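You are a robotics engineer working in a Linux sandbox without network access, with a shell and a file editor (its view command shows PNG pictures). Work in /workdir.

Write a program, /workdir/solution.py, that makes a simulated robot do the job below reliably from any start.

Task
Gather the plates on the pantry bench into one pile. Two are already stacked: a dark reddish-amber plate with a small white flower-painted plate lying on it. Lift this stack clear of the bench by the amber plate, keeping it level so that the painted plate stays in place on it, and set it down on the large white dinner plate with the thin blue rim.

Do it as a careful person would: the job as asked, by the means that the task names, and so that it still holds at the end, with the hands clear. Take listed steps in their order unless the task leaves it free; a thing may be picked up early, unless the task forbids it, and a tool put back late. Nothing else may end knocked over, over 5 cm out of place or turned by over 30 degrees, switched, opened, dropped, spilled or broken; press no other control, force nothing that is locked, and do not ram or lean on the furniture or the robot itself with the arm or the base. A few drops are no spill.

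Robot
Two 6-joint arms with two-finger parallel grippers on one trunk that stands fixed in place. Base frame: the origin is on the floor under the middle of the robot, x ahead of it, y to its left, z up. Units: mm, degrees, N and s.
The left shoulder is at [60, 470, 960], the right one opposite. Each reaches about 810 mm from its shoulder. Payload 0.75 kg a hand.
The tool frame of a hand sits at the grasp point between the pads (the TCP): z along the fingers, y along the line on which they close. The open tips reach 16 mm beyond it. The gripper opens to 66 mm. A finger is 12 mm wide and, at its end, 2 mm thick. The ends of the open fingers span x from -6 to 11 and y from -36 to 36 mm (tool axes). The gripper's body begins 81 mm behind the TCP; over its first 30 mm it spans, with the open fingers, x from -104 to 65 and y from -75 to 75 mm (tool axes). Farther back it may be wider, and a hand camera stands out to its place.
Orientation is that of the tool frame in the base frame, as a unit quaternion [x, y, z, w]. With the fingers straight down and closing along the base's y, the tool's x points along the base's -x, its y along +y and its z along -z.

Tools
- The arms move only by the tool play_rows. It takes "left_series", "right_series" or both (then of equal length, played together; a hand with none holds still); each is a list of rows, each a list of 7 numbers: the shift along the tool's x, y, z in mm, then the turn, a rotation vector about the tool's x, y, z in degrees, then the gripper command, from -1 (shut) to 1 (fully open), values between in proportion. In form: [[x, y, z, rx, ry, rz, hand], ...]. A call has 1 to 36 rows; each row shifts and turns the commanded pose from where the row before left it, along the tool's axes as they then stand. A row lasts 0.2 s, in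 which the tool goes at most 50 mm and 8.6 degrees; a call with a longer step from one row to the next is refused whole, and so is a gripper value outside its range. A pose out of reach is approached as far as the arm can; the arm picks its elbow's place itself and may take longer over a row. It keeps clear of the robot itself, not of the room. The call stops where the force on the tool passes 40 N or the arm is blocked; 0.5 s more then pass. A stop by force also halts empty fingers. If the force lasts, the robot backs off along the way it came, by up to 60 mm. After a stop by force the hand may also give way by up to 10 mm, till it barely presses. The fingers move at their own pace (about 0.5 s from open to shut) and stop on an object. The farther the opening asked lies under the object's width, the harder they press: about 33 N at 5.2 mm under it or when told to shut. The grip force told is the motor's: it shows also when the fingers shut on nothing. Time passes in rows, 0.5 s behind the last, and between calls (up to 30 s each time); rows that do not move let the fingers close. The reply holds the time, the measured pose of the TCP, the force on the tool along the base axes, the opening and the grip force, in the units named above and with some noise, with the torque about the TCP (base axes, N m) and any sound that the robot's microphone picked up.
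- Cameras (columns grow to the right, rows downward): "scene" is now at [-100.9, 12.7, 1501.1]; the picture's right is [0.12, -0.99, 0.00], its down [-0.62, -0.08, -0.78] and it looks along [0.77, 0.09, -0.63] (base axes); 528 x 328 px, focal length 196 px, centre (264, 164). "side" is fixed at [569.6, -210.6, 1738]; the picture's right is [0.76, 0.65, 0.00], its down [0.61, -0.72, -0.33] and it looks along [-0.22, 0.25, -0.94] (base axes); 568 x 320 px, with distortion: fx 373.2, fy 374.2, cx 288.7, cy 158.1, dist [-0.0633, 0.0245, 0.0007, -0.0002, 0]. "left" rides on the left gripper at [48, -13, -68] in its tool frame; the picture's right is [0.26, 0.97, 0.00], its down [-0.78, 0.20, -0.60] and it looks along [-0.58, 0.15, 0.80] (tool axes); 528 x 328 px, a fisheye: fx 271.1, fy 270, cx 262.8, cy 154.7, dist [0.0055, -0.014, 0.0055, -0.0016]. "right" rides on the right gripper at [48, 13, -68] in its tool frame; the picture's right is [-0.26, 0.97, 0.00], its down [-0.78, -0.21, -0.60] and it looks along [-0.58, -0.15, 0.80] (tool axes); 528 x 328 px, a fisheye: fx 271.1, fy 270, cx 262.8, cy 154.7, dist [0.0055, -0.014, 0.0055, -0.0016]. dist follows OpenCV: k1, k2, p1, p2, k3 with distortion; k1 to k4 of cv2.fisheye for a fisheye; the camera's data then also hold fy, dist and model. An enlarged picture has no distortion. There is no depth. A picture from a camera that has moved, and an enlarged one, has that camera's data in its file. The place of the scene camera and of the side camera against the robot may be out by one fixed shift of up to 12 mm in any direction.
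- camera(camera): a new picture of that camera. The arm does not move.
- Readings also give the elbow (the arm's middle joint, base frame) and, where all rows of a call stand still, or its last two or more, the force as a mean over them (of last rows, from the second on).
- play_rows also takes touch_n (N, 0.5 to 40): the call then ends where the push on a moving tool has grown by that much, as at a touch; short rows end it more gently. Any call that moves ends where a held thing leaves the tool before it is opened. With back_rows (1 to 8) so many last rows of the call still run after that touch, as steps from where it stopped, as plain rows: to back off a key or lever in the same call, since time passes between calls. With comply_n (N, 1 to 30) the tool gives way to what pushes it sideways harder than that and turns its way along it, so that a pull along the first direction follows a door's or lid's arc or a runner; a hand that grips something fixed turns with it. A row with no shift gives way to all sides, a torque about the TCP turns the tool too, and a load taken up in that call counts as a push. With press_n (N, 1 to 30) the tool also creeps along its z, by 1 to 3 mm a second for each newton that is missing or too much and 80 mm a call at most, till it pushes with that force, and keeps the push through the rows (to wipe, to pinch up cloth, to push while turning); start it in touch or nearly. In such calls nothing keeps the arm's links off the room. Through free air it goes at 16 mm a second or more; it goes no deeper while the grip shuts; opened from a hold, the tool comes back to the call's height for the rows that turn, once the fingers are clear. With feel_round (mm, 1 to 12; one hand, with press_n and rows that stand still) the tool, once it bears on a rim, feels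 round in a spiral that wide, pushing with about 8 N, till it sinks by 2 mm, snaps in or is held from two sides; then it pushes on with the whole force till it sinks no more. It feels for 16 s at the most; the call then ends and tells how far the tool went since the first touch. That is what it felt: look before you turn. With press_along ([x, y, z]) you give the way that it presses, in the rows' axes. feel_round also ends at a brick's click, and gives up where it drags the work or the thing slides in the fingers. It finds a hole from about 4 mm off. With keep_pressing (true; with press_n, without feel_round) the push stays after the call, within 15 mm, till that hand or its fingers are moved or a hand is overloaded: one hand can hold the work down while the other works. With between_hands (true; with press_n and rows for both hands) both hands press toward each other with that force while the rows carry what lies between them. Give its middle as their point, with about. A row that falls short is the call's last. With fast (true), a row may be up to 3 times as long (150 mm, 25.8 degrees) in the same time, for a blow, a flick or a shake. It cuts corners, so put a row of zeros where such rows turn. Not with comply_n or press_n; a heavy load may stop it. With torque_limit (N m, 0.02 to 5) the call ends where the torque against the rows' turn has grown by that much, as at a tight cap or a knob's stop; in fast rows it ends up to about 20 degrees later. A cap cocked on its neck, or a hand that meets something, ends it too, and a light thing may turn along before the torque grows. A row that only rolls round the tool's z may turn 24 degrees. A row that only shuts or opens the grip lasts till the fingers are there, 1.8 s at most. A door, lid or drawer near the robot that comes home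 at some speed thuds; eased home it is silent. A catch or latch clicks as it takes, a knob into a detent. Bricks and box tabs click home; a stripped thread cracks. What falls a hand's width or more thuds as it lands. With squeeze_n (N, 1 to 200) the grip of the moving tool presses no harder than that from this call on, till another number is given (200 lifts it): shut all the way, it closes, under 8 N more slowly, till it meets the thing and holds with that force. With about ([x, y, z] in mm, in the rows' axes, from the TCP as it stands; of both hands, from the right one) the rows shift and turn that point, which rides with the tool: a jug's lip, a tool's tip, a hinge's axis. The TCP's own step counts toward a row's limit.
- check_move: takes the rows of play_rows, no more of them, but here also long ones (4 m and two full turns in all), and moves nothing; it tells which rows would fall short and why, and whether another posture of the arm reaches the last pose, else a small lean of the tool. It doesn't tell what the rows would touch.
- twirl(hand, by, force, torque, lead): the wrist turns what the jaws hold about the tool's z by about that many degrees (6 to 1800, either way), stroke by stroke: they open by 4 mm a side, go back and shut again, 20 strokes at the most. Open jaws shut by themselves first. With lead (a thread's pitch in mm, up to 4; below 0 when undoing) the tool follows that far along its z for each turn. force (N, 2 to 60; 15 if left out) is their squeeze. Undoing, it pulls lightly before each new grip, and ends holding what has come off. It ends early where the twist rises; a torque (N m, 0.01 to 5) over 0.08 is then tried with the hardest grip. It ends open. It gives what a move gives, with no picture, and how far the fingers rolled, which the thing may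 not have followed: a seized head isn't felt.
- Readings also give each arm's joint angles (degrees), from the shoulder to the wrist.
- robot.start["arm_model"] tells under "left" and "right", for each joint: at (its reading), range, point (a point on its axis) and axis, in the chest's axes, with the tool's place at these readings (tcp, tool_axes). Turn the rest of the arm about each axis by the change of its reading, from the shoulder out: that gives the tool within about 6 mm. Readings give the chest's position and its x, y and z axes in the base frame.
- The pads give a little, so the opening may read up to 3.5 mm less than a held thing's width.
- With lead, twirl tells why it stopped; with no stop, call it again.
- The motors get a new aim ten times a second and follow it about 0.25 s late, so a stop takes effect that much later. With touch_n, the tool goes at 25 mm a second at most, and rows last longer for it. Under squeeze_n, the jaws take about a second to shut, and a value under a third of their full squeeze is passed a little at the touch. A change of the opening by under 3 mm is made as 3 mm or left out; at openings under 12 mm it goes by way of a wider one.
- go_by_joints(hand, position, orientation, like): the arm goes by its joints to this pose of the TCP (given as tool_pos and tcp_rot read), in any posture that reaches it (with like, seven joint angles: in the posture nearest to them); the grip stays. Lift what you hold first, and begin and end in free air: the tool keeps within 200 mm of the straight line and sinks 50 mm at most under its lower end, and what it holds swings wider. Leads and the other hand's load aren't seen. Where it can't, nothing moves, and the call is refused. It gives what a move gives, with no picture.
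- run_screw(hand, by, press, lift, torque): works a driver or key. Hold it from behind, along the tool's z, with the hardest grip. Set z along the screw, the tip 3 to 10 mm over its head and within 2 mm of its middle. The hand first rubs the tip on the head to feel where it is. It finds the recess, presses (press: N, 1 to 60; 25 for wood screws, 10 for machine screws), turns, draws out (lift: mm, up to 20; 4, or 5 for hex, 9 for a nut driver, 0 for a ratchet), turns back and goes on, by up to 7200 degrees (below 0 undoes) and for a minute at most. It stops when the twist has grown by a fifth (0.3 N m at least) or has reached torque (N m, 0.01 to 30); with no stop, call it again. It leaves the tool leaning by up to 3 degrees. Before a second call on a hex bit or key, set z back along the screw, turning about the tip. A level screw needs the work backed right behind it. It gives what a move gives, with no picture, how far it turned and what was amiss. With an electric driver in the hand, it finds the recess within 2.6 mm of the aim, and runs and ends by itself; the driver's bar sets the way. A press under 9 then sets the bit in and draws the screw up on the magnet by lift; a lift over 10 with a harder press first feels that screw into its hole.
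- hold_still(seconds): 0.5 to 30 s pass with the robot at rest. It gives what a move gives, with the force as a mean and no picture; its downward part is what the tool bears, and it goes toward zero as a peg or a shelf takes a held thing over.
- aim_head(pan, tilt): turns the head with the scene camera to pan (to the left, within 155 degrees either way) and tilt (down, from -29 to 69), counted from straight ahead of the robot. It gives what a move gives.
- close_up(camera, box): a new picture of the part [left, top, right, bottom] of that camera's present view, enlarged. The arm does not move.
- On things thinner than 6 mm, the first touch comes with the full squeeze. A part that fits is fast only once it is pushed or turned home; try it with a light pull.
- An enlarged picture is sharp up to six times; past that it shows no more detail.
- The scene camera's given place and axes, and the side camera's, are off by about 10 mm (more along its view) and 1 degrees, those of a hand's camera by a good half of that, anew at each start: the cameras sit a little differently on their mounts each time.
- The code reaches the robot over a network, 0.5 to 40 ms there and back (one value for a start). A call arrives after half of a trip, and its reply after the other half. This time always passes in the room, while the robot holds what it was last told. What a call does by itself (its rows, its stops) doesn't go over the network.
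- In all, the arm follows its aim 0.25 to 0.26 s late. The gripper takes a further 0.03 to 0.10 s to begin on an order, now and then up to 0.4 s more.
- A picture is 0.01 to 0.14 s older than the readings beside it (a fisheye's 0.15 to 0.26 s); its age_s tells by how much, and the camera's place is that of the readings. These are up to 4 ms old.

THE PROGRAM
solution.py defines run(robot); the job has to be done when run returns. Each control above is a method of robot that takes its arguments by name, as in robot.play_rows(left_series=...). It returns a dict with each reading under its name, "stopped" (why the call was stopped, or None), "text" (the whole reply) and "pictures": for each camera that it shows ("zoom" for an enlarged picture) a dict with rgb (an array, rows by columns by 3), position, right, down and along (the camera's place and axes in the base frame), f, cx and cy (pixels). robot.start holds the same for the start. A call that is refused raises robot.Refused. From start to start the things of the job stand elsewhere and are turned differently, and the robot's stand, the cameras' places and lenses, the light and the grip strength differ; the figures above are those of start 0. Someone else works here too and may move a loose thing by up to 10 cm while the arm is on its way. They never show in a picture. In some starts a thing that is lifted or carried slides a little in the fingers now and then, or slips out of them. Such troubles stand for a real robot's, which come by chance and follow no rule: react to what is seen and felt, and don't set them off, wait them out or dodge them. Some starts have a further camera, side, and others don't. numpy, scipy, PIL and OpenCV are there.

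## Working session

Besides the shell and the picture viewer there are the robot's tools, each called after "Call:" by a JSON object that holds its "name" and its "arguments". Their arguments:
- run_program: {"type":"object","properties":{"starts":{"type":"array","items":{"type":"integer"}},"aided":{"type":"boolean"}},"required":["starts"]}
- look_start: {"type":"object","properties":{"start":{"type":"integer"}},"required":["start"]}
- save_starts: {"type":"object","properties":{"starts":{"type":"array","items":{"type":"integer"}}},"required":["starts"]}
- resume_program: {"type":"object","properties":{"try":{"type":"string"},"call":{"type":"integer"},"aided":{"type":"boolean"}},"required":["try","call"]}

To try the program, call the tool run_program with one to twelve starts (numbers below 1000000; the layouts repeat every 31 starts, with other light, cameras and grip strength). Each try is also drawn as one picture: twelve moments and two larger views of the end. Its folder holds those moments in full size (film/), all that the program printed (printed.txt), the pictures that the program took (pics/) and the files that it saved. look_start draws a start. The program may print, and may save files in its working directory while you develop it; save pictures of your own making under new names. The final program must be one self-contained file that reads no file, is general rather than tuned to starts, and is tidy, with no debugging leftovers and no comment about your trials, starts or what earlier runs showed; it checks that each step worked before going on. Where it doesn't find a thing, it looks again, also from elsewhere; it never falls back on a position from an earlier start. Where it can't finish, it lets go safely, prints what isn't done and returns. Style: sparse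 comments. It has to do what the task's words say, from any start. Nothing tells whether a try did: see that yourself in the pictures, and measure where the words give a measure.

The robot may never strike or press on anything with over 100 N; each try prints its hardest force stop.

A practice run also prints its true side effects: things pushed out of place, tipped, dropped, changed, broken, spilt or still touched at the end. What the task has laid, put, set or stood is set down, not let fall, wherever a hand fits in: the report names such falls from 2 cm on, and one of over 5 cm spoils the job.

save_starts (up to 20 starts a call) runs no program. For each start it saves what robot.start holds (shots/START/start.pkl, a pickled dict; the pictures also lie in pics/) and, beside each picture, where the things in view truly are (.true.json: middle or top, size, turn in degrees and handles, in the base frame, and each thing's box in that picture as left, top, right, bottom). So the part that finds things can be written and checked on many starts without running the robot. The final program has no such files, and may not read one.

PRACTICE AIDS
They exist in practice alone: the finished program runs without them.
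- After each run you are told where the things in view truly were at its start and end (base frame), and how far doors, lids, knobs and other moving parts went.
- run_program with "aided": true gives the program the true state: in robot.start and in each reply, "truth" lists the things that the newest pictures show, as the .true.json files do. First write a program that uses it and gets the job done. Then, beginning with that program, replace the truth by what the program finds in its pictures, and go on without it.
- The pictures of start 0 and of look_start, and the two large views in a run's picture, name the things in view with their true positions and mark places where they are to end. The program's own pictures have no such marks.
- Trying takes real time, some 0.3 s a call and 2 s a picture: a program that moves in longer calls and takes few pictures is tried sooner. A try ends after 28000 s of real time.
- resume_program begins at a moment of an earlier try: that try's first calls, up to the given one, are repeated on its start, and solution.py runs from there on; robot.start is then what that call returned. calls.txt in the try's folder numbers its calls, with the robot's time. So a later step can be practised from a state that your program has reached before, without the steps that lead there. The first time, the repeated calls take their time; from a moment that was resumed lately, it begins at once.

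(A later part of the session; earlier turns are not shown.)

View /workdir/v/ends.png

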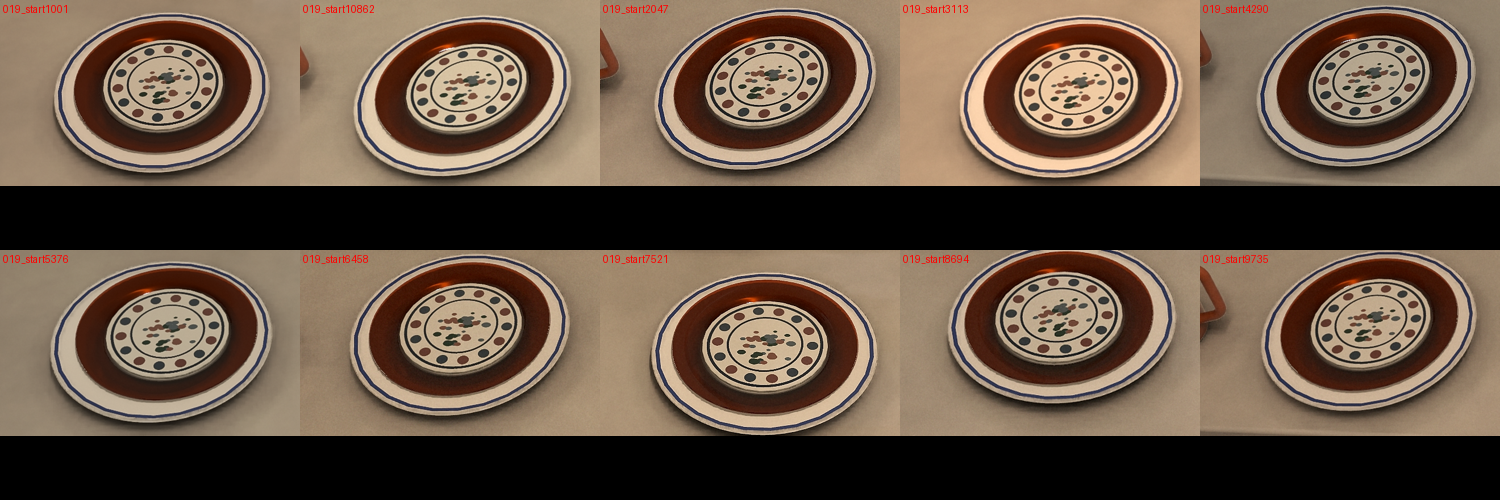

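View /workdir/runs/019_start7521/film.png

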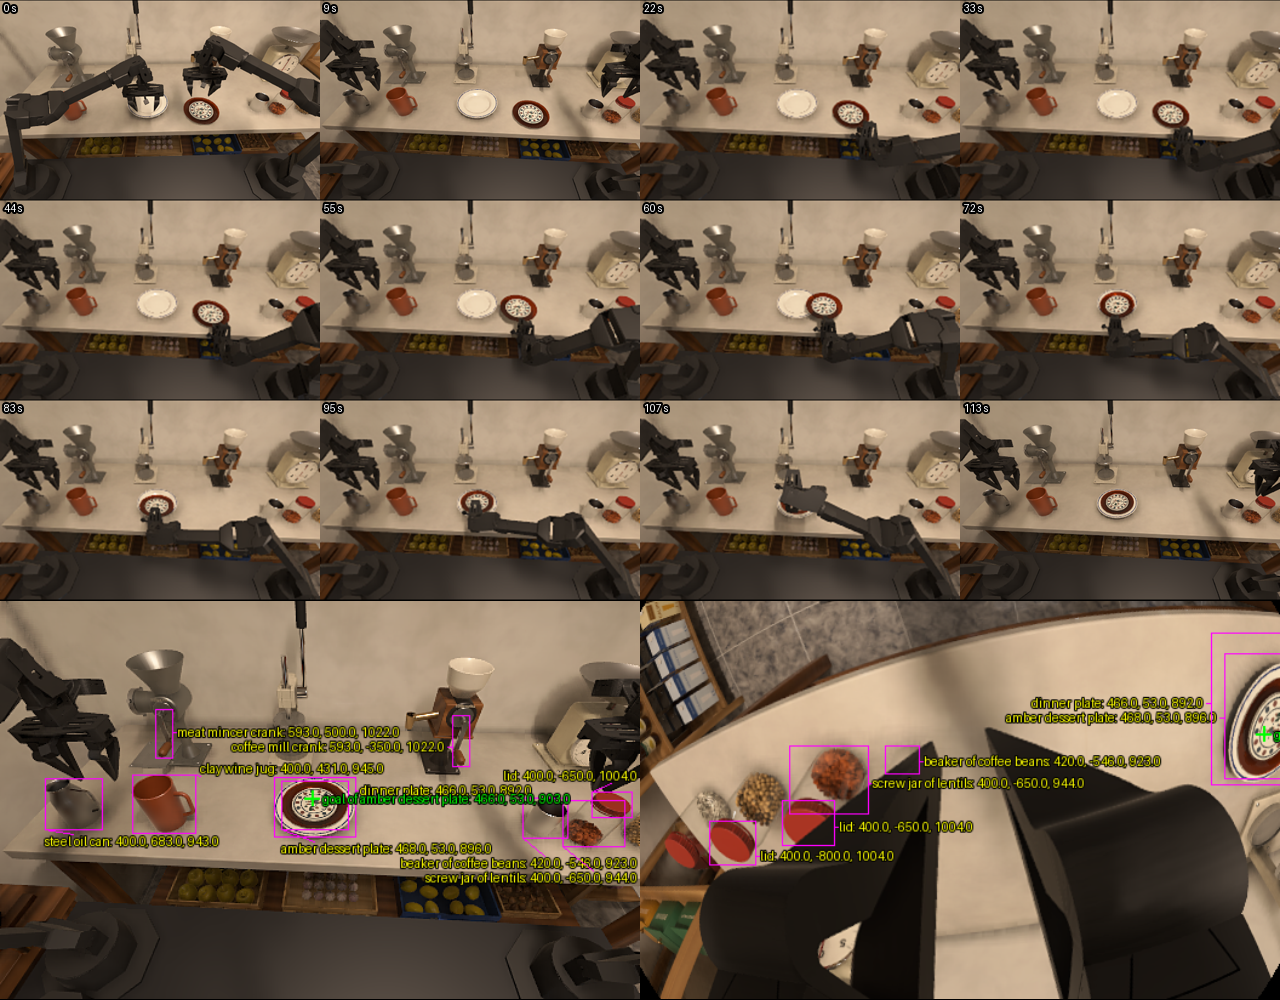

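Call:
{"name": "run_program", "arguments": {"starts": [31002,62004,93006,124011,155015,186017,217018,248020,279021,310024,341025,372028]}}

```text
start 31002: the program ran to its end; ended at 127 s after 103 calls; force stops 0; side effects: none; picture: runs/020_start31002/film.png
truly, at the start (base frame, mm): amber dessert plate middle [448.0, 10.0, 891.0], turned 90.0 degrees; dinner plate middle [428.0, 276.0, 892.0], turned 177.0 degrees; lid middle [400.0, -550.0, 1004.0], turned -90.0 degrees; lid middle [400.0, -700.0, 1004.0], turned -90.0 degrees; screw jar of lentils middle [400.0, -550.0, 944.0], turned -90.0 degrees; screw jar of chickpeas middle [400.0, -700.0, 944.0], turned -90.0 degrees; lid middle [400.0, -850.0, 1004.0], turned -90.0 degrees; screw jar of rice middle [400.0, -850.0, 944.0], turned -90.0 degrees; scale needle middle [664.0, -700.0, 985.0], turned to 0.0 degrees (shut -20.0, open 320.0); clay wine jug middle [400.0, 532.0, 945.0], turned -90.0 degrees; painted plate middle [448.0, 10.0, 891.0], turned 90.0 degrees; beaker of coffee beans middle [468.0, -300.0, 923.0], turned -90.0 degrees; scale pan middle [730.0, -700.0, 1132.0], slid to 0.0 (shut -1.0, open 21.0); burger press ram middle [730.0, 250.0, 1045.0], slid to 0.0 (shut 0.0, open 85.0); coffee mill crank middle [593.0, -250.0, 1022.0], turned to 0.0 degrees (shut 0.0, open 360.0); meat mincer crank middle [593.0, 600.0, 1022.0], turned to 0.0 degrees (shut 0.0, open 360.0)
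truly, at the end (base frame, mm): amber dessert plate middle [430.0, 274.0, 896.0], turned 90.0 degrees; dinner plate middle [428.0, 276.0, 892.0], turned 177.0 degrees; lid middle [400.0, -550.0, 1004.0], turned -90.0 degrees; screw jar of lentils middle [400.0, -550.0, 944.0], turned -90.0 degrees; clay wine jug middle [400.0, 532.0, 945.0], turned -90.0 degrees; lid middle [400.0, -700.0, 1004.0], turned -90.0 degrees; beaker of coffee beans middle [468.0, -300.0, 923.0], turned -90.0 degrees; painted plate middle [432.0, 274.0, 896.0], turned 90.0 degrees; screw jar of chickpeas middle [400.0, -700.0, 944.0], turned -90.0 degrees; coffee mill crank middle [593.0, -250.0, 1022.0], turned to 0.0 degrees (shut 0.0, open 360.0); meat mincer crank middle [593.0, 600.0, 1022.0], turned to 0.0 degrees (shut 0.0, open 360.0)
truly, parts that move: scale needle turns from -20 (shut) to 320 (open) degrees: 0 at the start, 0 to 0 on the way, 0 at the end; scale pan slides from -1 (shut) to 21 (open) mm: 0 at the start, 0 to 0 on the way, 0 at the end; burger press ram slides from 0 (shut) to 85 (open) mm: 0 at the start, 0 to 0 on the way, 0 at the end; coffee mill crank turns from 0 (shut) to 360 (open) degrees: 0 at the start, 0 to 0 on the way, 0 at the end; meat mincer crank turns from 0 (shut) to 360 (open) degrees: 0 at the start, 0 to 0 on the way, 0 at the end
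The stack lies on the dinner plate.

start 62004: the program ran to its end; ended at 125 s after 99 calls; force stops 0; side effects: none; picture: runs/020_start62004/film.png
truly, at the start (base frame, mm): amber dessert plate middle [450.0, -155.0, 891.0], turned 90.0 degrees; dinner plate middle [474.0, 147.0, 892.0], turned 176.0 degrees; painted plate middle [450.0, -155.0, 891.0], turned 90.0 degrees; clay wine jug middle [450.0, 481.0, 945.0], turned -90.0 degrees; coffee mill crank middle [643.0, -300.0, 1022.0], turned to 0.0 degrees (shut 0.0, open 360.0); beaker of coffee beans middle [470.0, -465.0, 923.0], turned -90.0 degrees
truly, at the end (base frame, mm): amber dessert plate middle [475.0, 150.0, 896.0], turned 111.0 degrees; dinner plate middle [474.0, 147.0, 892.0], turned 176.0 degrees; clay wine jug middle [450.0, 481.0, 945.0], turned -90.0 degrees; lid middle [450.0, -600.0, 1004.0], turned -90.0 degrees; beaker of coffee beans middle [470.0, -465.0, 923.0], turned -90.0 degrees; screw jar of lentils middle [450.0, -600.0, 944.0], turned -90.0 degrees; lid middle [450.0, -750.0, 1004.0], turned -90.0 degrees; meat mincer crank middle [643.0, 550.0, 1022.0], turned to 0.0 degrees (shut 0.0, open 360.0); wine cask tap middle [110.0, 725.0, 912.0], turned to 0.0 degrees (shut 0.0, open 90.0); steel oil can middle [450.0, 733.0, 943.0], turned -90.0 degrees; coffee mill crank middle [643.0, -300.0, 1022.0], turned to 0.0 degrees (shut 0.0, open 360.0); screw jar of chickpeas middle [450.0, -750.0, 944.0], turned -90.0 degrees; painted plate middle [474.0, 150.0, 896.0], turned 111.0 degrees
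truly, parts that move: coffee mill crank turns from 0 (shut) to 360 (open) degrees: 0 at the start, 0 to 0 on the way, 0 at the end; meat mincer crank turns from 0 (shut) to 360 (open) degrees: 0 at the start, 0 to 0 on the way, 0 at the end; wine cask tap turns from 0 (shut) to 90 (open) degrees: 0 at the start, 0 to 0 on the way, 0 at the end; burger press ram slides from 0 (shut) to 85 (open) mm: 0 at the start, 0 to 0 on the way, 0 at the end
The stack lies on the dinner plate.

start 93006: the program ran to its end; ended at 136 s after 108 calls; force stops 0; side effects: none; picture: runs/020_start93006/film.png
truly, at the start (base frame, mm): amber dessert plate middle [464.0, -40.0, 891.0], turned 90.0 degrees; dinner plate middle [390.0, 210.0, 892.0], turned -6.0 degrees; lid middle [400.0, -600.0, 1004.0], turned -90.0 degrees; lid middle [400.0, -750.0, 1004.0], turned -90.0 degrees; screw jar of lentils middle [400.0, -600.0, 944.0], turned -90.0 degrees; screw jar of chickpeas middle [400.0, -750.0, 944.0], turned -90.0 degrees; lid middle [400.0, -900.0, 1004.0], turned -90.0 degrees; screw jar of rice middle [400.0, -900.0, 944.0], turned -90.0 degrees; clay wine jug middle [400.0, 482.0, 945.0], turned -90.0 degrees; scale needle middle [664.0, -750.0, 985.0], turned to 0.0 degrees (shut -20.0, open 320.0); beaker of coffee beans middle [484.0, -350.0, 923.0], turned -90.0 degrees; painted plate middle [464.0, -40.0, 891.0], turned 90.0 degrees; scale pan middle [730.0, -750.0, 1132.0], slid to 0.0 (shut -1.0, open 21.0); meat mincer crank middle [593.0, 550.0, 1022.0], turned to 0.0 degrees (shut 0.0, open 360.0); burger press ram middle [730.0, 200.0, 1045.0], slid to 0.0 (shut 0.0, open 85.0); coffee mill crank middle [593.0, -300.0, 1022.0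], turned to 0.0 degrees (shut 0.0, open 360.0)
truly, at the end (base frame, mm): amber dessert plate middle [391.0, 209.0, 896.0], turned 96.0 degrees; dinner plate middle [390.0, 210.0, 892.0], turned -6.0 degrees; lid middle [400.0, -600.0, 1004.0], turned -90.0 degrees; clay wine jug middle [400.0, 482.0, 945.0], turned -90.0 degrees; screw jar of lentils middle [400.0, -600.0, 944.0], turned -90.0 degrees; beaker of coffee beans middle [484.0, -350.0, 923.0], turned -90.0 degrees; painted plate middle [392.0, 209.0, 896.0], turned 96.0 degrees; coffee mill crank middle [593.0, -300.0, 1022.0], turned to 0.0 degrees (shut 0.0, open 360.0); lid middle [400.0, -750.0, 1004.0], turned -90.0 degrees; meat mincer crank middle [593.0, 550.0, 1022.0], turned to 0.0 degrees (shut 0.0, open 360.0); screw jar of chickpeas middle [400.0, -750.0, 944.0], turned -90.0 degrees; steel oil can middle [400.0, 734.0, 943.0], turned -90.0 degrees
truly, parts that move: scale needle turns from -20 (shut) to 320 (open) degrees: 0 at the start, 0 to 0 on the way, 0 at the end; scale pan slides from -1 (shut) to 21 (open) mm: 0 at the start, 0 to 0 on the way, 0 at the end; meat mincer crank turns from 0 (shut) to 360 (open) degrees: 0 at the start, 0 to 0 on the way, 0 at the end; burger press ram slides from 0 (shut) to 85 (open) mm: 0 at the start, 0 to 0 on the way, 0 at the end; coffee mill crank turns from 0 (shut) to 360 (open) degrees: 0 at the start, 0 to 0 on the way, 0 at the end; wine cask tap turns from 0 (shut) to 90 (open) degrees: 0 at the start, 0 to 0 on the way, 0 at the end
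The stack lies on the dinner plate.

start 124011: the program ran to its end; ended at 138 s after 109 calls; force stops 0; side effects: none; picture: runs/020_start124011/film.png
truly, at the start (base frame, mm): amber dessert plate middle [441.0, -90.0, 891.0], turned 90.0 degrees; dinner plate middle [453.0, 201.0, 892.0], turned -88.0 degrees; lid middle [400.0, -650.0, 1004.0], turned -90.0 degrees; screw jar of lentils middle [400.0, -650.0, 944.0], turned -90.0 degrees; lid middle [400.0, -800.0, 1004.0], turned -90.0 degrees; screw jar of chickpeas middle [400.0, -800.0, 944.0], turned -90.0 degrees; lid middle [400.0, -950.0, 1004.0], turned -90.0 degrees; screw jar of rice middle [400.0, -950.0, 944.0], turned -90.0 degrees; painted plate middle [441.0, -90.0, 891.0], turned 90.0 degrees; beaker of coffee beans middle [461.0, -400.0, 923.0], turned -90.0 degrees; scale needle middle [664.0, -800.0, 985.0], turned to 0.0 degrees (shut -20.0, open 320.0); clay wine jug middle [400.0, 431.0, 945.0], turned -90.0 degrees; scale pan middle [730.0, -800.0, 1132.0], slid to 0.0 (shut -1.0, open 21.0); coffee mill crank middle [593.0, -350.0, 1022.0], turned to 0.0 degrees (shut 0.0, open 360.0); burger press ram middle [730.0, 150.0, 1045.0], slid to 0.0 (shut 0.0, open 85.0)
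truly, at the end (base frame, mm): amber dessert plate middle [457.0, 199.0, 896.0], turned 99.0 degrees; dinner plate middle [453.0, 201.0, 892.0], turned -89.0 degrees; clay wine jug middle [400.0, 431.0, 945.0], turned -90.0 degrees; lid middle [400.0, -650.0, 1004.0], turned -90.0 degrees; beaker of coffee beans middle [461.0, -400.0, 923.0], turned -90.0 degrees; screw jar of lentils middle [400.0, -650.0, 944.0], turned -90.0 degrees; meat mincer crank middle [593.0, 500.0, 1022.0], turned to 0.0 degrees (shut 0.0, open 360.0); coffee mill crank middle [593.0, -350.0, 1022.0], turned to 0.0 degrees (shut 0.0, open 360.0); steel oil can middle [400.0, 683.0, 943.0], turned -90.0 degrees; painted plate middle [459.0, 199.0, 896.0], turned 99.0 degrees; lid middle [400.0, -800.0, 1004.0], turned -90.0 degrees
truly, parts that move: scale needle turns from -20 (shut) to 320 (open) degrees: 0 at the start, 0 to 0 on the way, 0 at the end; scale pan slides from -1 (shut) to 21 (open) mm: 0 at the start, 0 to 0 on the way, 0 at the end; coffee mill crank turns from 0 (shut) to 360 (open) degrees: 0 at the start, 0 to 0 on the way, 0 at the end; burger press ram slides from 0 (shut) to 85 (open) mm: 0 at the start, 0 to 0 on the way, 0 at the end; meat mincer crank turns from 0 (shut) to 360 (open) degrees: 0 at the start, 0 to 0 on the way, 0 at the end
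The stack lies on the dinner plate.

start 155015: the program ran to its end; ended at 135 s after 108 calls; force stops 0; side effects: none; picture: runs/020_start155015/film.png
truly, at the start (base frame, mm): amber dessert plate middle [547.0, -40.0, 891.0], turned 90.0 degrees; dinner plate middle [475.0, 240.0, 892.0], turned 148.0 degrees; lid middle [450.0, -600.0, 1004.0], turned -90.0 degrees; lid middle [450.0, -750.0, 1004.0], turned -90.0 degrees; screw jar of lentils middle [450.0, -600.0, 944.0], turned -90.0 degrees; screw jar of chickpeas middle [450.0, -750.0, 944.0], turned -90.0 degrees; lid middle [450.0, -900.0, 1004.0], turned -90.0 degrees; screw jar of rice middle [450.0, -900.0, 944.0], turned -90.0 degrees; clay wine jug middle [450.0, 482.0, 945.0], turned -90.0 degrees; scale needle middle [714.0, -750.0, 985.0], turned to 0.0 degrees (shut -20.0, open 320.0); painted plate middle [547.0, -40.0, 891.0], turned 90.0 degrees; beaker of coffee beans middle [567.0, -350.0, 923.0], turned -90.0 degrees; scale pan middle [780.0, -750.0, 1132.0], slid to 0.0 (shut -1.0, open 21.0); meat mincer crank middle [643.0, 550.0, 1022.0], turned to 0.0 degrees (shut 0.0, open 360.0); burger press ram middle [780.0, 200.0, 1045.0], slid to 0.0 (shut 0.0, open 85.0)
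truly, at the end (base frame, mm): amber dessert plate middle [477.0, 240.0, 896.0], turned 96.0 degrees; dinner plate middle [475.0, 240.0, 892.0], turned 148.0 degrees; lid middle [450.0, -600.0, 1004.0], turned -90.0 degrees; clay wine jug middle [450.0, 482.0, 945.0], turned -90.0 degrees; screw jar of lentils middle [450.0, -600.0, 944.0], turned -90.0 degrees; painted plate middle [480.0, 240.0, 896.0], turned 96.0 degrees; lid middle [450.0, -750.0, 1004.0], turned -90.0 degrees; beaker of coffee beans middle [567.0, -350.0, 923.0], turned -90.0 degrees; coffee mill crank middle [643.0, -300.0, 1022.0], turned to 0.0 degrees (shut 0.0, open 360.0); meat mincer crank middle [643.0, 550.0, 1022.0], turned to 0.0 degrees (shut 0.0, open 360.0); screw jar of chickpeas middle [450.0, -750.0, 944.0], turned -90.0 degrees; steel oil can middle [450.0, 734.0, 943.0], turned -90.0 degrees
truly, parts that move: scale needle turns from -20 (shut) to 320 (open) degrees: 0 at the start, 0 to 0 on the way, 0 at the end; scale pan slides from -1 (shut) to 21 (open) mm: 0 at the start, 0 to 0 on the way, 0 at the end; meat mincer crank turns from 0 (shut) to 360 (open) degrees: 0 at the start, 0 to 0 on the way, 0 at the end; burger press ram slides from 0 (shut) to 85 (open) mm: 0 at the start, 0 to 0 on the way, 0 at the end; coffee mill crank turns from 0 (shut) to 360 (open) degrees: 0 at the start, 0 to 0 on the way, 0 at the end
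The stack lies on the dinner plate.

start 186017: the program ran to its end; ended at 123 s after 99 calls; force stops 0; side effects: none; picture: runs/020_start186017/film.png
truly, at the start (base frame, mm): amber dessert plate middle [400.0, -121.0, 891.0], turned 90.0 degrees; dinner plate middle [454.0, 207.0, 892.0], turned 111.0 degrees; painted plate middle [400.0, -121.0, 891.0], turned 90.0 degrees; coffee mill crank middle [593.0, -250.0, 1022.0], turned to 0.0 degrees (shut 0.0, open 360.0); beaker of coffee beans middle [420.0, -431.0, 923.0], turned -90.0 degrees
truly, at the end (base frame, mm): amber dessert plate middle [454.0, 206.0, 896.0], turned 107.0 degrees; dinner plate middle [454.0, 207.0, 892.0], turned 111.0 degrees; lid middle [400.0, -550.0, 1004.0], turned -90.0 degrees; screw jar of lentils middle [400.0, -550.0, 944.0], turned -90.0 degrees; beaker of coffee beans middle [420.0, -431.0, 923.0], turned -90.0 degrees; clay wine jug middle [400.0, 532.0, 945.0], turned -90.0 degrees; lid middle [400.0, -700.0, 1004.0], turned -90.0 degrees; screw jar of chickpeas middle [400.0, -700.0, 944.0], turned -90.0 degrees; coffee mill crank middle [593.0, -250.0, 1022.0], turned to 0.0 degrees (shut 0.0, open 360.0); painted plate middle [454.0, 206.0, 896.0], turned 107.0 degrees; meat mincer crank middle [593.0, 600.0, 1022.0], turned to 0.0 degrees (shut 0.0, open 360.0)
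truly, parts that move: coffee mill crank turns from 0 (shut) to 360 (open) degrees: 0 at the start, 0 to 0 on the way, 0 at the end; meat mincer crank turns from 0 (shut) to 360 (open) degrees: 0 at the start, 0 to 0 on the way, 0 at the end; burger press ram slides from 0 (shut) to 85 (open) mm: 0 at the start, 0 to 0 on the way, 0 at the end
The stack lies on the dinner plate.

start 217018: the program ran to its end; ended at 106 s after 85 calls; force stops 0; side effects: none; picture: runs/020_start217018/film.png
truly, at the start (base frame, mm): amber dessert plate middle [400.0, 49.0, 891.0], turned 90.0 degrees; dinner plate middle [452.0, 309.0, 892.0], turned -2.0 degrees; painted plate middle [400.0, 49.0, 891.0], turned 90.0 degrees; clay wine jug middle [400.0, 532.0, 945.0], turned -90.0 degrees; beaker of coffee beans middle [420.0, -261.0, 923.0], turned -90.0 degrees; coffee mill crank middle [593.0, -250.0, 1022.0], turned to 0.0 degrees (shut 0.0, open 360.0); meat mincer crank middle [593.0, 600.0, 1022.0], turned to 0.0 degrees (shut 0.0, open 360.0)
truly, at the end (base frame, mm): amber dessert plate middle [455.0, 310.0, 896.0], turned 103.0 degrees; dinner plate middle [452.0, 309.0, 892.0], turned -2.0 degrees; lid middle [400.0, -550.0, 1004.0], turned -90.0 degrees; clay wine jug middle [400.0, 532.0, 945.0], turned -90.0 degrees; screw jar of lentils middle [400.0, -550.0, 944.0], turned -90.0 degrees; lid middle [400.0, -700.0, 1004.0], turned -90.0 degrees; painted plate middle [455.0, 310.0, 896.0], turned 103.0 degrees; beaker of coffee beans middle [420.0, -261.0, 923.0], turned -90.0 degrees; screw jar of chickpeas middle [400.0, -700.0, 944.0], turned -90.0 degrees; meat mincer crank middle [593.0, 600.0, 1022.0], turned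 to 0.0 degrees (shut 0.0, open 360.0); coffee mill crank middle [593.0, -250.0, 1022.0], turned to 0.0 degrees (shut 0.0, open 360.0); steel oil can middle [400.0, 784.0, 943.0], turned -90.0 degrees
truly, parts that move: coffee mill crank turns from 0 (shut) to 360 (open) degrees: 0 at the start, 0 to 0 on the way, 0 at the end; meat mincer crank turns from 0 (shut) to 360 (open) degrees: 0 at the start, 0 to 0 on the way, 0 at the end; burger press ram slides from 0 (shut) to 85 (open) mm: 0 at the start, 0 to 0 on the way, 0 at the end
The stack lies on the dinner plate.

start 248020: the program ran to its end; ended at 110 s after 87 calls; force stops 0; side effects: none; picture: runs/020_start248020/film.png
truly, at the start (base frame, mm): amber dessert plate middle [400.0, -33.0, 891.0], turned 90.0 degrees; dinner plate middle [415.0, 241.0, 892.0], turned 96.0 degrees; painted plate middle [400.0, -33.0, 891.0], turned 90.0 degrees; clay wine jug middle [400.0, 531.0, 945.0], turned -90.0 degrees; burger press ram middle [730.0, 250.0, 1045.0], slid to 0.0 (shut 0.0, open 85.0); beaker of coffee beans middle [420.0, -343.0, 923.0], turned -90.0 degrees; coffee mill crank middle [593.0, -250.0, 1022.0], turned to 0.0 degrees (shut 0.0, open 360.0); meat mincer crank middle [593.0, 600.0, 1022.0], turned to 0.0 degrees (shut 0.0, open 360.0); burger press lever middle [760.0, 201.0, 1230.0], turned to 0.0 degrees (shut 0.0, open 100.0)
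truly, at the end (base frame, mm): amber dessert plate middle [419.0, 238.0, 896.0], turned 94.0 degrees; dinner plate middle [415.0, 241.0, 892.0], turned 96.0 degrees; lid middle [400.0, -550.0, 1004.0], turned -90.0 degrees; clay wine jug middle [400.0, 531.0, 945.0], turned -90.0 degrees; screw jar of lentils middle [400.0, -550.0, 944.0], turned -90.0 degrees; beaker of coffee beans middle [420.0, -343.0, 923.0], turned -90.0 degrees; lid middle [400.0, -700.0, 1004.0], turned -90.0 degrees; painted plate middle [418.0, 238.0, 896.0], turned 94.0 degrees; screw jar of chickpeas middle [400.0, -700.0, 944.0], turned -90.0 degrees; meat mincer crank middle [593.0, 600.0, 1022.0], turned to 0.0 degrees (shut 0.0, open 360.0); coffee mill crank middle [593.0, -250.0, 1022.0], turned to 0.0 degrees (shut 0.0, open 360.0); steel oil can middle [400.0, 783.0, 943.0], turned -90.0 degrees
truly, parts that move: burger press ram slides from 0 (shut) to 85 (open) mm: 0 at the start, 0 to 0 on the way, 0 at the end; coffee mill crank turns from 0 (shut) to 360 (open) degrees: 0 at the start, 0 to 0 on the way, 0 at the end; meat mincer crank turns from 0 (shut) to 360 (open) degrees: 0 at the start, 0 to 0 on the way, 0 at the end; burger press lever turns from 0 (shut) to 100 (open) degrees: 0 at the start, 0 to 0 on the way, 0 at the end
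The stack lies on the dinner plate.

start 279021: the program ran to its end; ended at 118 s after 95 calls; force stops 0; side effects: none; picture: runs/020_start279021/film.png
truly, at the start (base frame, mm): amber dessert plate middle [470.0, -40.0, 891.0], turned 90.0 degrees; dinner plate middle [383.0, 236.0, 892.0], turned 172.0 degrees; lid middle [400.0, -600.0, 1004.0], turned -90.0 degrees; lid middle [400.0, -750.0, 1004.0], turned -90.0 degrees; screw jar of lentils middle [400.0, -600.0, 944.0], turned -90.0 degrees; screw jar of chickpeas middle [400.0, -750.0, 944.0], turned -90.0 degrees; lid middle [400.0, -900.0, 1004.0], turned -90.0 degrees; screw jar of rice middle [400.0, -900.0, 944.0], turned -90.0 degrees; clay wine jug middle [400.0, 482.0, 945.0], turned -90.0 degrees; scale needle middle [664.0, -750.0, 985.0], turned to 0.0 degrees (shut -20.0, open 320.0); painted plate middle [470.0, -40.0, 891.0], turned 90.0 degrees; beaker of coffee beans middle [490.0, -350.0, 923.0], turned -90.0 degrees; scale pan middle [730.0, -750.0, 1132.0], slid to 0.0 (shut -1.0, open 21.0); burger press ram middle [730.0, 200.0, 1045.0], slid to 0.0 (shut 0.0, open 85.0); meat mincer crank middle [593.0, 550.0, 1022.0], turned to 0.0 degrees (shut 0.0, open 360.0); coffee mill crank middle [593.0, -300.0, 1022.0], turned to 0.0 degrees (shut 0.0, open 360.0)
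truly, at the end (base frame, mm): amber dessert plate middle [383.0, 237.0, 896.0], turned 95.0 degrees; dinner plate middle [383.0, 236.0, 892.0], turned 172.0 degrees; lid middle [400.0, -600.0, 1004.0], turned -90.0 degrees; clay wine jug middle [400.0, 482.0, 945.0], turned -90.0 degrees; screw jar of lentils middle [400.0, -600.0, 944.0], turned -90.0 degrees; beaker of coffee beans middle [490.0, -350.0, 923.0], turned -90.0 degrees; painted plate middle [383.0, 237.0, 896.0], turned 95.0 degrees; coffee mill crank middle [593.0, -300.0, 1022.0], turned to 0.0 degrees (shut 0.0, open 360.0); lid middle [400.0, -750.0, 1004.0], turned -90.0 degrees; meat mincer crank middle [593.0, 550.0, 1022.0], turned to 0.0 degrees (shut 0.0, open 360.0); steel oil can middle [400.0, 734.0, 943.0], turned -90.0 degrees; screw jar of chickpeas middle [400.0, -750.0, 944.0], turned -90.0 degrees
truly, parts that move: scale needle turns from -20 (shut) to 320 (open) degrees: 0 at the start, 0 to 0 on the way, 0 at the end; scale pan slides from -1 (shut) to 21 (open) mm: 0 at the start, 0 to 0 on the way, 0 at the end; burger press ram slides from 0 (shut) to 85 (open) mm: 0 at the start, 0 to 0 on the way, 0 at the end; meat mincer crank turns from 0 (shut) to 360 (open) degrees: 0 at the start, 0 to 0 on the way, 0 at the end; coffee mill crank turns from 0 (shut) to 360 (open) degrees: 0 at the start, 0 to 0 on the way, 0 at the end
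The stack lies on the dinner plate.

start 310024: the program ran to its end; ended at 120 s after 98 calls; force stops 0; side effects: none; picture: runs/020_start310024/film.png
truly, at the start (base frame, mm): amber dessert plate middle [490.0, -40.0, 891.0], turned 90.0 degrees; dinner plate middle [446.0, 244.0, 892.0], turned -121.0 degrees; lid middle [400.0, -600.0, 1004.0], turned -90.0 degrees; lid middle [400.0, -750.0, 1004.0], turned -90.0 degrees; screw jar of lentils middle [400.0, -600.0, 944.0], turned -90.0 degrees; screw jar of chickpeas middle [400.0, -750.0, 944.0], turned -90.0 degrees; lid middle [400.0, -900.0, 1004.0], turned -90.0 degrees; screw jar of rice middle [400.0, -900.0, 944.0], turned -90.0 degrees; scale needle middle [664.0, -750.0, 985.0], turned to 0.0 degrees (shut -20.0, open 320.0); beaker of coffee beans middle [510.0, -350.0, 923.0], turned -90.0 degrees; clay wine jug middle [400.0, 481.0, 945.0], turned -90.0 degrees; scale pan middle [730.0, -750.0, 1132.0], slid to 0.0 (shut -1.0, open 21.0); painted plate middle [490.0, -40.0, 891.0], turned 90.0 degrees; coffee mill crank middle [593.0, -300.0, 1022.0], turned to 0.0 degrees (shut 0.0, open 360.0); burger press ram middle [730.0, 200.0, 1045.0], slid to 0.0 (shut 0.0, open 85.0)
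truly, at the end (base frame, mm): amber dessert plate middle [449.0, 241.0, 896.0], turned 96.0 degrees; dinner plate middle [446.0, 244.0, 892.0], turned -121.0 degrees; lid middle [400.0, -600.0, 1004.0], turned -90.0 degrees; clay wine jug middle [400.0, 481.0, 945.0], turned -90.0 degrees; screw jar of lentils middle [400.0, -600.0, 944.0], turned -90.0 degrees; beaker of coffee beans middle [510.0, -350.0, 923.0], turned -90.0 degrees; coffee mill crank middle [593.0, -300.0, 1022.0], turned to 0.0 degrees (shut 0.0, open 360.0); lid middle [400.0, -750.0, 1004.0], turned -90.0 degrees; meat mincer crank middle [593.0, 550.0, 1022.0], turned to 0.0 degrees (shut 0.0, open 360.0); painted plate middle [451.0, 240.0, 896.0], turned 95.0 degrees; steel oil can middle [400.0, 733.0, 943.0], turned -90.0 degrees; screw jar of chickpeas middle [400.0, -750.0, 944.0], turned -90.0 degrees; wine cask tap middle [60.0, 725.0, 912.0], turned to 0.0 degrees (shut 0.0, open 90.0)
truly, parts that move: scale needle turns from -20 (shut) to 320 (open) degrees: 0 at the start, 0 to 0 on the way, 0 at the end; scale pan slides from -1 (shut) to 21 (open) mm: 0 at the start, 0 to 0 on the way, 0 at the end; coffee mill crank turns from 0 (shut) to 360 (open) degrees: 0 at the start, 0 to 0 on the way, 0 at the end; burger press ram slides from 0 (shut) to 85 (open) mm: 0 at the start, 0 to 0 on the way, 0 at the end; meat mincer crank turns from 0 (shut) to 360 (open) degrees: 0 at the start, 0 to 0 on the way, 0 at the end; wine cask tap turns from 0 (shut) to 90 (open) degrees: 0 at the start, 0 to 0 on the way, 0 at the end
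The stack lies on the dinner plate.

start 341025: the program ran to its end; ended at 119 s after 92 calls; force stops 0; side effects: none; picture: runs/020_start341025/film.png
truly, at the start (base frame, mm): amber dessert plate middle [400.0, 1.0, 891.0], turned 90.0 degrees; dinner plate middle [413.0, 267.0, 892.0], turned -99.0 degrees; clay wine jug middle [400.0, 481.0, 945.0], turned -90.0 degrees; painted plate middle [400.0, 1.0, 891.0], turned 90.0 degrees; meat mincer crank middle [593.0, 550.0, 1022.0], turned to 0.0 degrees (shut 0.0, open 360.0); beaker of coffee beans middle [420.0, -309.0, 923.0], turned -90.0 degrees; steel oil can middle [400.0, 733.0, 943.0], turned -90.0 degrees; burger press ram middle [730.0, 200.0, 1045.0], slid to 0.0 (shut 0.0, open 85.0); coffee mill crank middle [593.0, -300.0, 1022.0], turned to 0.0 degrees (shut 0.0, open 360.0)
truly, at the end (base frame, mm): amber dessert plate middle [414.0, 265.0, 896.0], turned 97.0 degrees; dinner plate middle [413.0, 267.0, 892.0], turned -99.0 degrees; lid middle [400.0, -600.0, 1004.0], turned -90.0 degrees; clay wine jug middle [400.0, 481.0, 945.0], turned -90.0 degrees; screw jar of lentils middle [400.0, -600.0, 944.0], turned -90.0 degrees; beaker of coffee beans middle [420.0, -309.0, 923.0], turned -90.0 degrees; painted plate middle [413.0, 263.0, 896.0], turned 97.0 degrees; meat mincer crank middle [593.0, 550.0, 1022.0], turned to 0.0 degrees (shut 0.0, open 360.0); lid middle [400.0, -750.0, 1004.0], turned -90.0 degrees; coffee mill crank middle [593.0, -300.0, 1022.0], turned to 0.0 degrees (shut 0.0, open 360.0); steel oil can middle [400.0, 733.0, 943.0], turned -90.0 degrees; screw jar of chickpeas middle [400.0, -750.0, 944.0], turned -90.0 degrees
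truly, parts that move: meat mincer crank turns from 0 (shut) to 360 (open) degrees: 0 at the start, 0 to 0 on the way, 0 at the end; burger press ram slides from 0 (shut) to 85 (open) mm: 0 at the start, 0 to 0 on the way, 0 at the end; coffee mill crank turns from 0 (shut) to 360 (open) degrees: 0 at the start, 0 to 0 on the way, 0 at the end
The stack lies on the dinner plate.

start 372028: the program ran to its end; ended at 108 s after 86 calls; force stops 0; side effects: none; picture: runs/020_start372028/film.png
truly, at the start (base frame, mm): amber dessert plate middle [400.0, 17.0, 891.0], turned 90.0 degrees; dinner plate middle [393.0, 255.0, 892.0], turned 6.0 degrees; painted plate middle [400.0, 17.0, 891.0], turned 90.0 degrees; clay wine jug middle [400.0, 481.0, 945.0], turned -90.0 degrees; beaker of coffee beans middle [420.0, -293.0, 923.0], turned -90.0 degrees; meat mincer crank middle [593.0, 550.0, 1022.0], turned to 0.0 degrees (shut 0.0, open 360.0); coffee mill crank middle [593.0, -300.0, 1022.0], turned to 0.0 degrees (shut 0.0, open 360.0); burger press ram middle [730.0, 200.0, 1045.0], slid to 0.0 (shut 0.0, open 85.0)
truly, at the end (base frame, mm): amber dessert plate middle [396.0, 253.0, 896.0], turned 96.0 degrees; dinner plate middle [393.0, 255.0, 892.0], turned 6.0 degrees; lid middle [400.0, -600.0, 1004.0], turned -90.0 degrees; clay wine jug middle [400.0, 481.0, 945.0], turned -90.0 degrees; screw jar of lentils middle [400.0, -600.0, 944.0], turned -90.0 degrees; beaker of coffee beans middle [420.0, -293.0, 923.0], turned -90.0 degrees; painted plate middle [394.0, 252.0, 896.0], turned 95.0 degrees; meat mincer crank middle [593.0, 550.0, 1022.0], turned to 0.0 degrees (shut 0.0, open 360.0); coffee mill crank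 middle [593.0, -300.0, 1022.0], turned to 0.0 degrees (shut 0.0, open 360.0); lid middle [400.0, -750.0, 1004.0], turned -90.0 degrees; steel oil can middle [400.0, 733.0, 943.0], turned -90.0 degrees; screw jar of chickpeas middle [400.0, -750.0, 944.0], turned -90.0 degrees
truly, parts that move: meat mincer crank turns from 0 (shut) to 360 (open) degrees: 0 at the start, 0 to 0 on the way, 0 at the end; coffee mill crank turns from 0 (shut) to 360 (open) degrees: 0 at the start, 0 to 0 on the way, 0 at the end; burger press ram slides from 0 (shut) to 85 (open) mm: 0 at the start, 0 to 0 on the way, 0 at the end
The stack lies on the dinner plate.
```

```bash
cd /workdir && fs=""; for d in runs/020_start*; do f=$(ls $d/pics/*.png | tail -1); fs="$fs $f"; done; python3 - $fs <<'E'
import sys
from PIL import Image, ImageDraw
ims=[Image.open(f).convert('RGB') for f in sys.argv[1:]]
W,H=300,190
o=Image.new('RGB',(W*4,H*3))
for i,(im,f) in enumerate(zip(ims,sys.argv[1:])):
    im.thumbnail((W,H)); o.paste(im,((i%4)*W,(i//4)*H)); ImageDraw.Draw(o).text(((i%4)*W+3,(i//4)*H+3),f.split('/')[1],fill=(255,0,0))
o.save('v/ends.png')
E
cat runs/019_start*/printed.txt runs/020_start*/printed.txt | sort | uniq -c; cat per.py kin.py head.py arm.py job.py | cmp - solution.py && echo same; grep -c '#' solution.py; head -16 solution.py
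```

```text
     22 The stack lies on the dinner plate.
same
11
"""Sets the amber plate, with the painted plate on it, into the dinner plate.

The head camera finds the plates by their circles, and a hand camera tells where the fingers truly are. The hand
comes in from the bench's front edge, pinches the amber rim between upright jaws and carries the stack level.
Lengths are in mm and angles in degrees.
"""
from functools import cached_property

import cv2
import numpy as np
from scipy.ndimage import gaussian_filter, gaussian_filter1d, map_coordinates
from scipy.optimize import least_squares
from scipy.spatial.transform import Rotation as Rot

UP = np.array([0., 0., 1.])
```

View /workdir/v/ends.png

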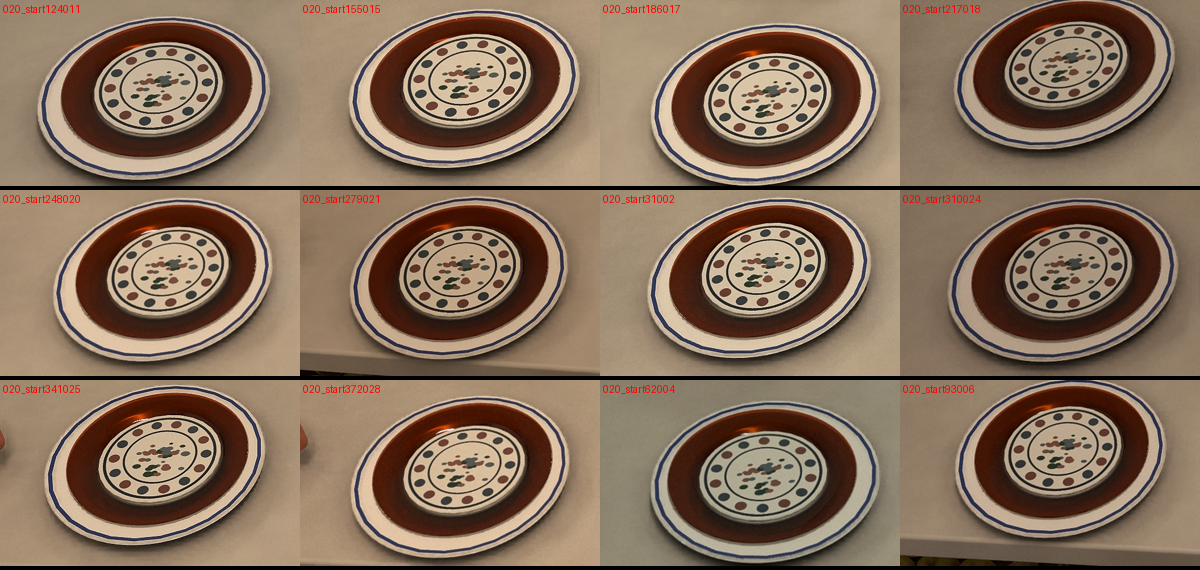

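View /workdir/runs/020_start155015/film.png

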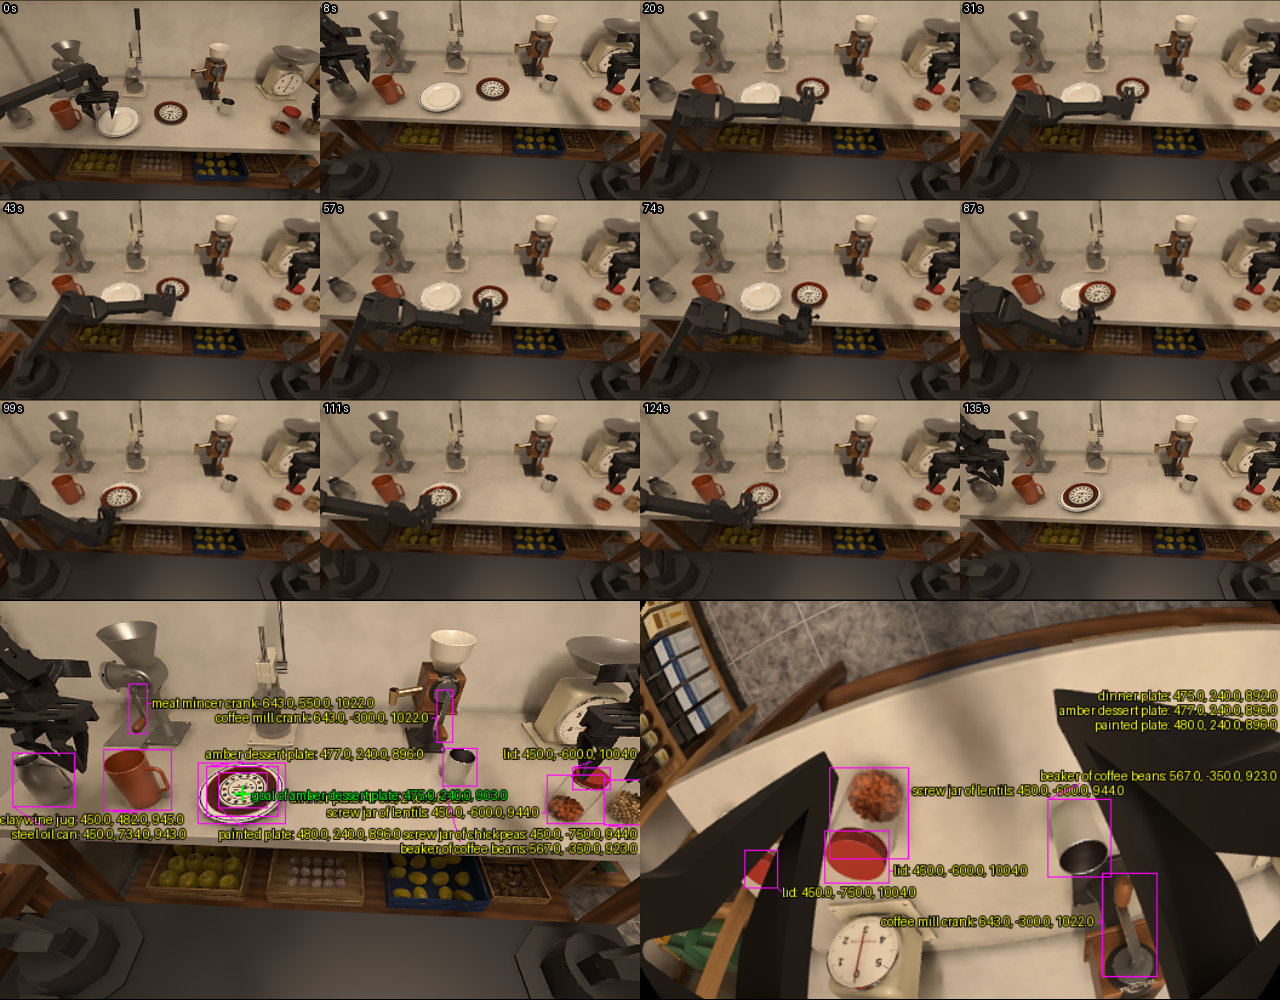

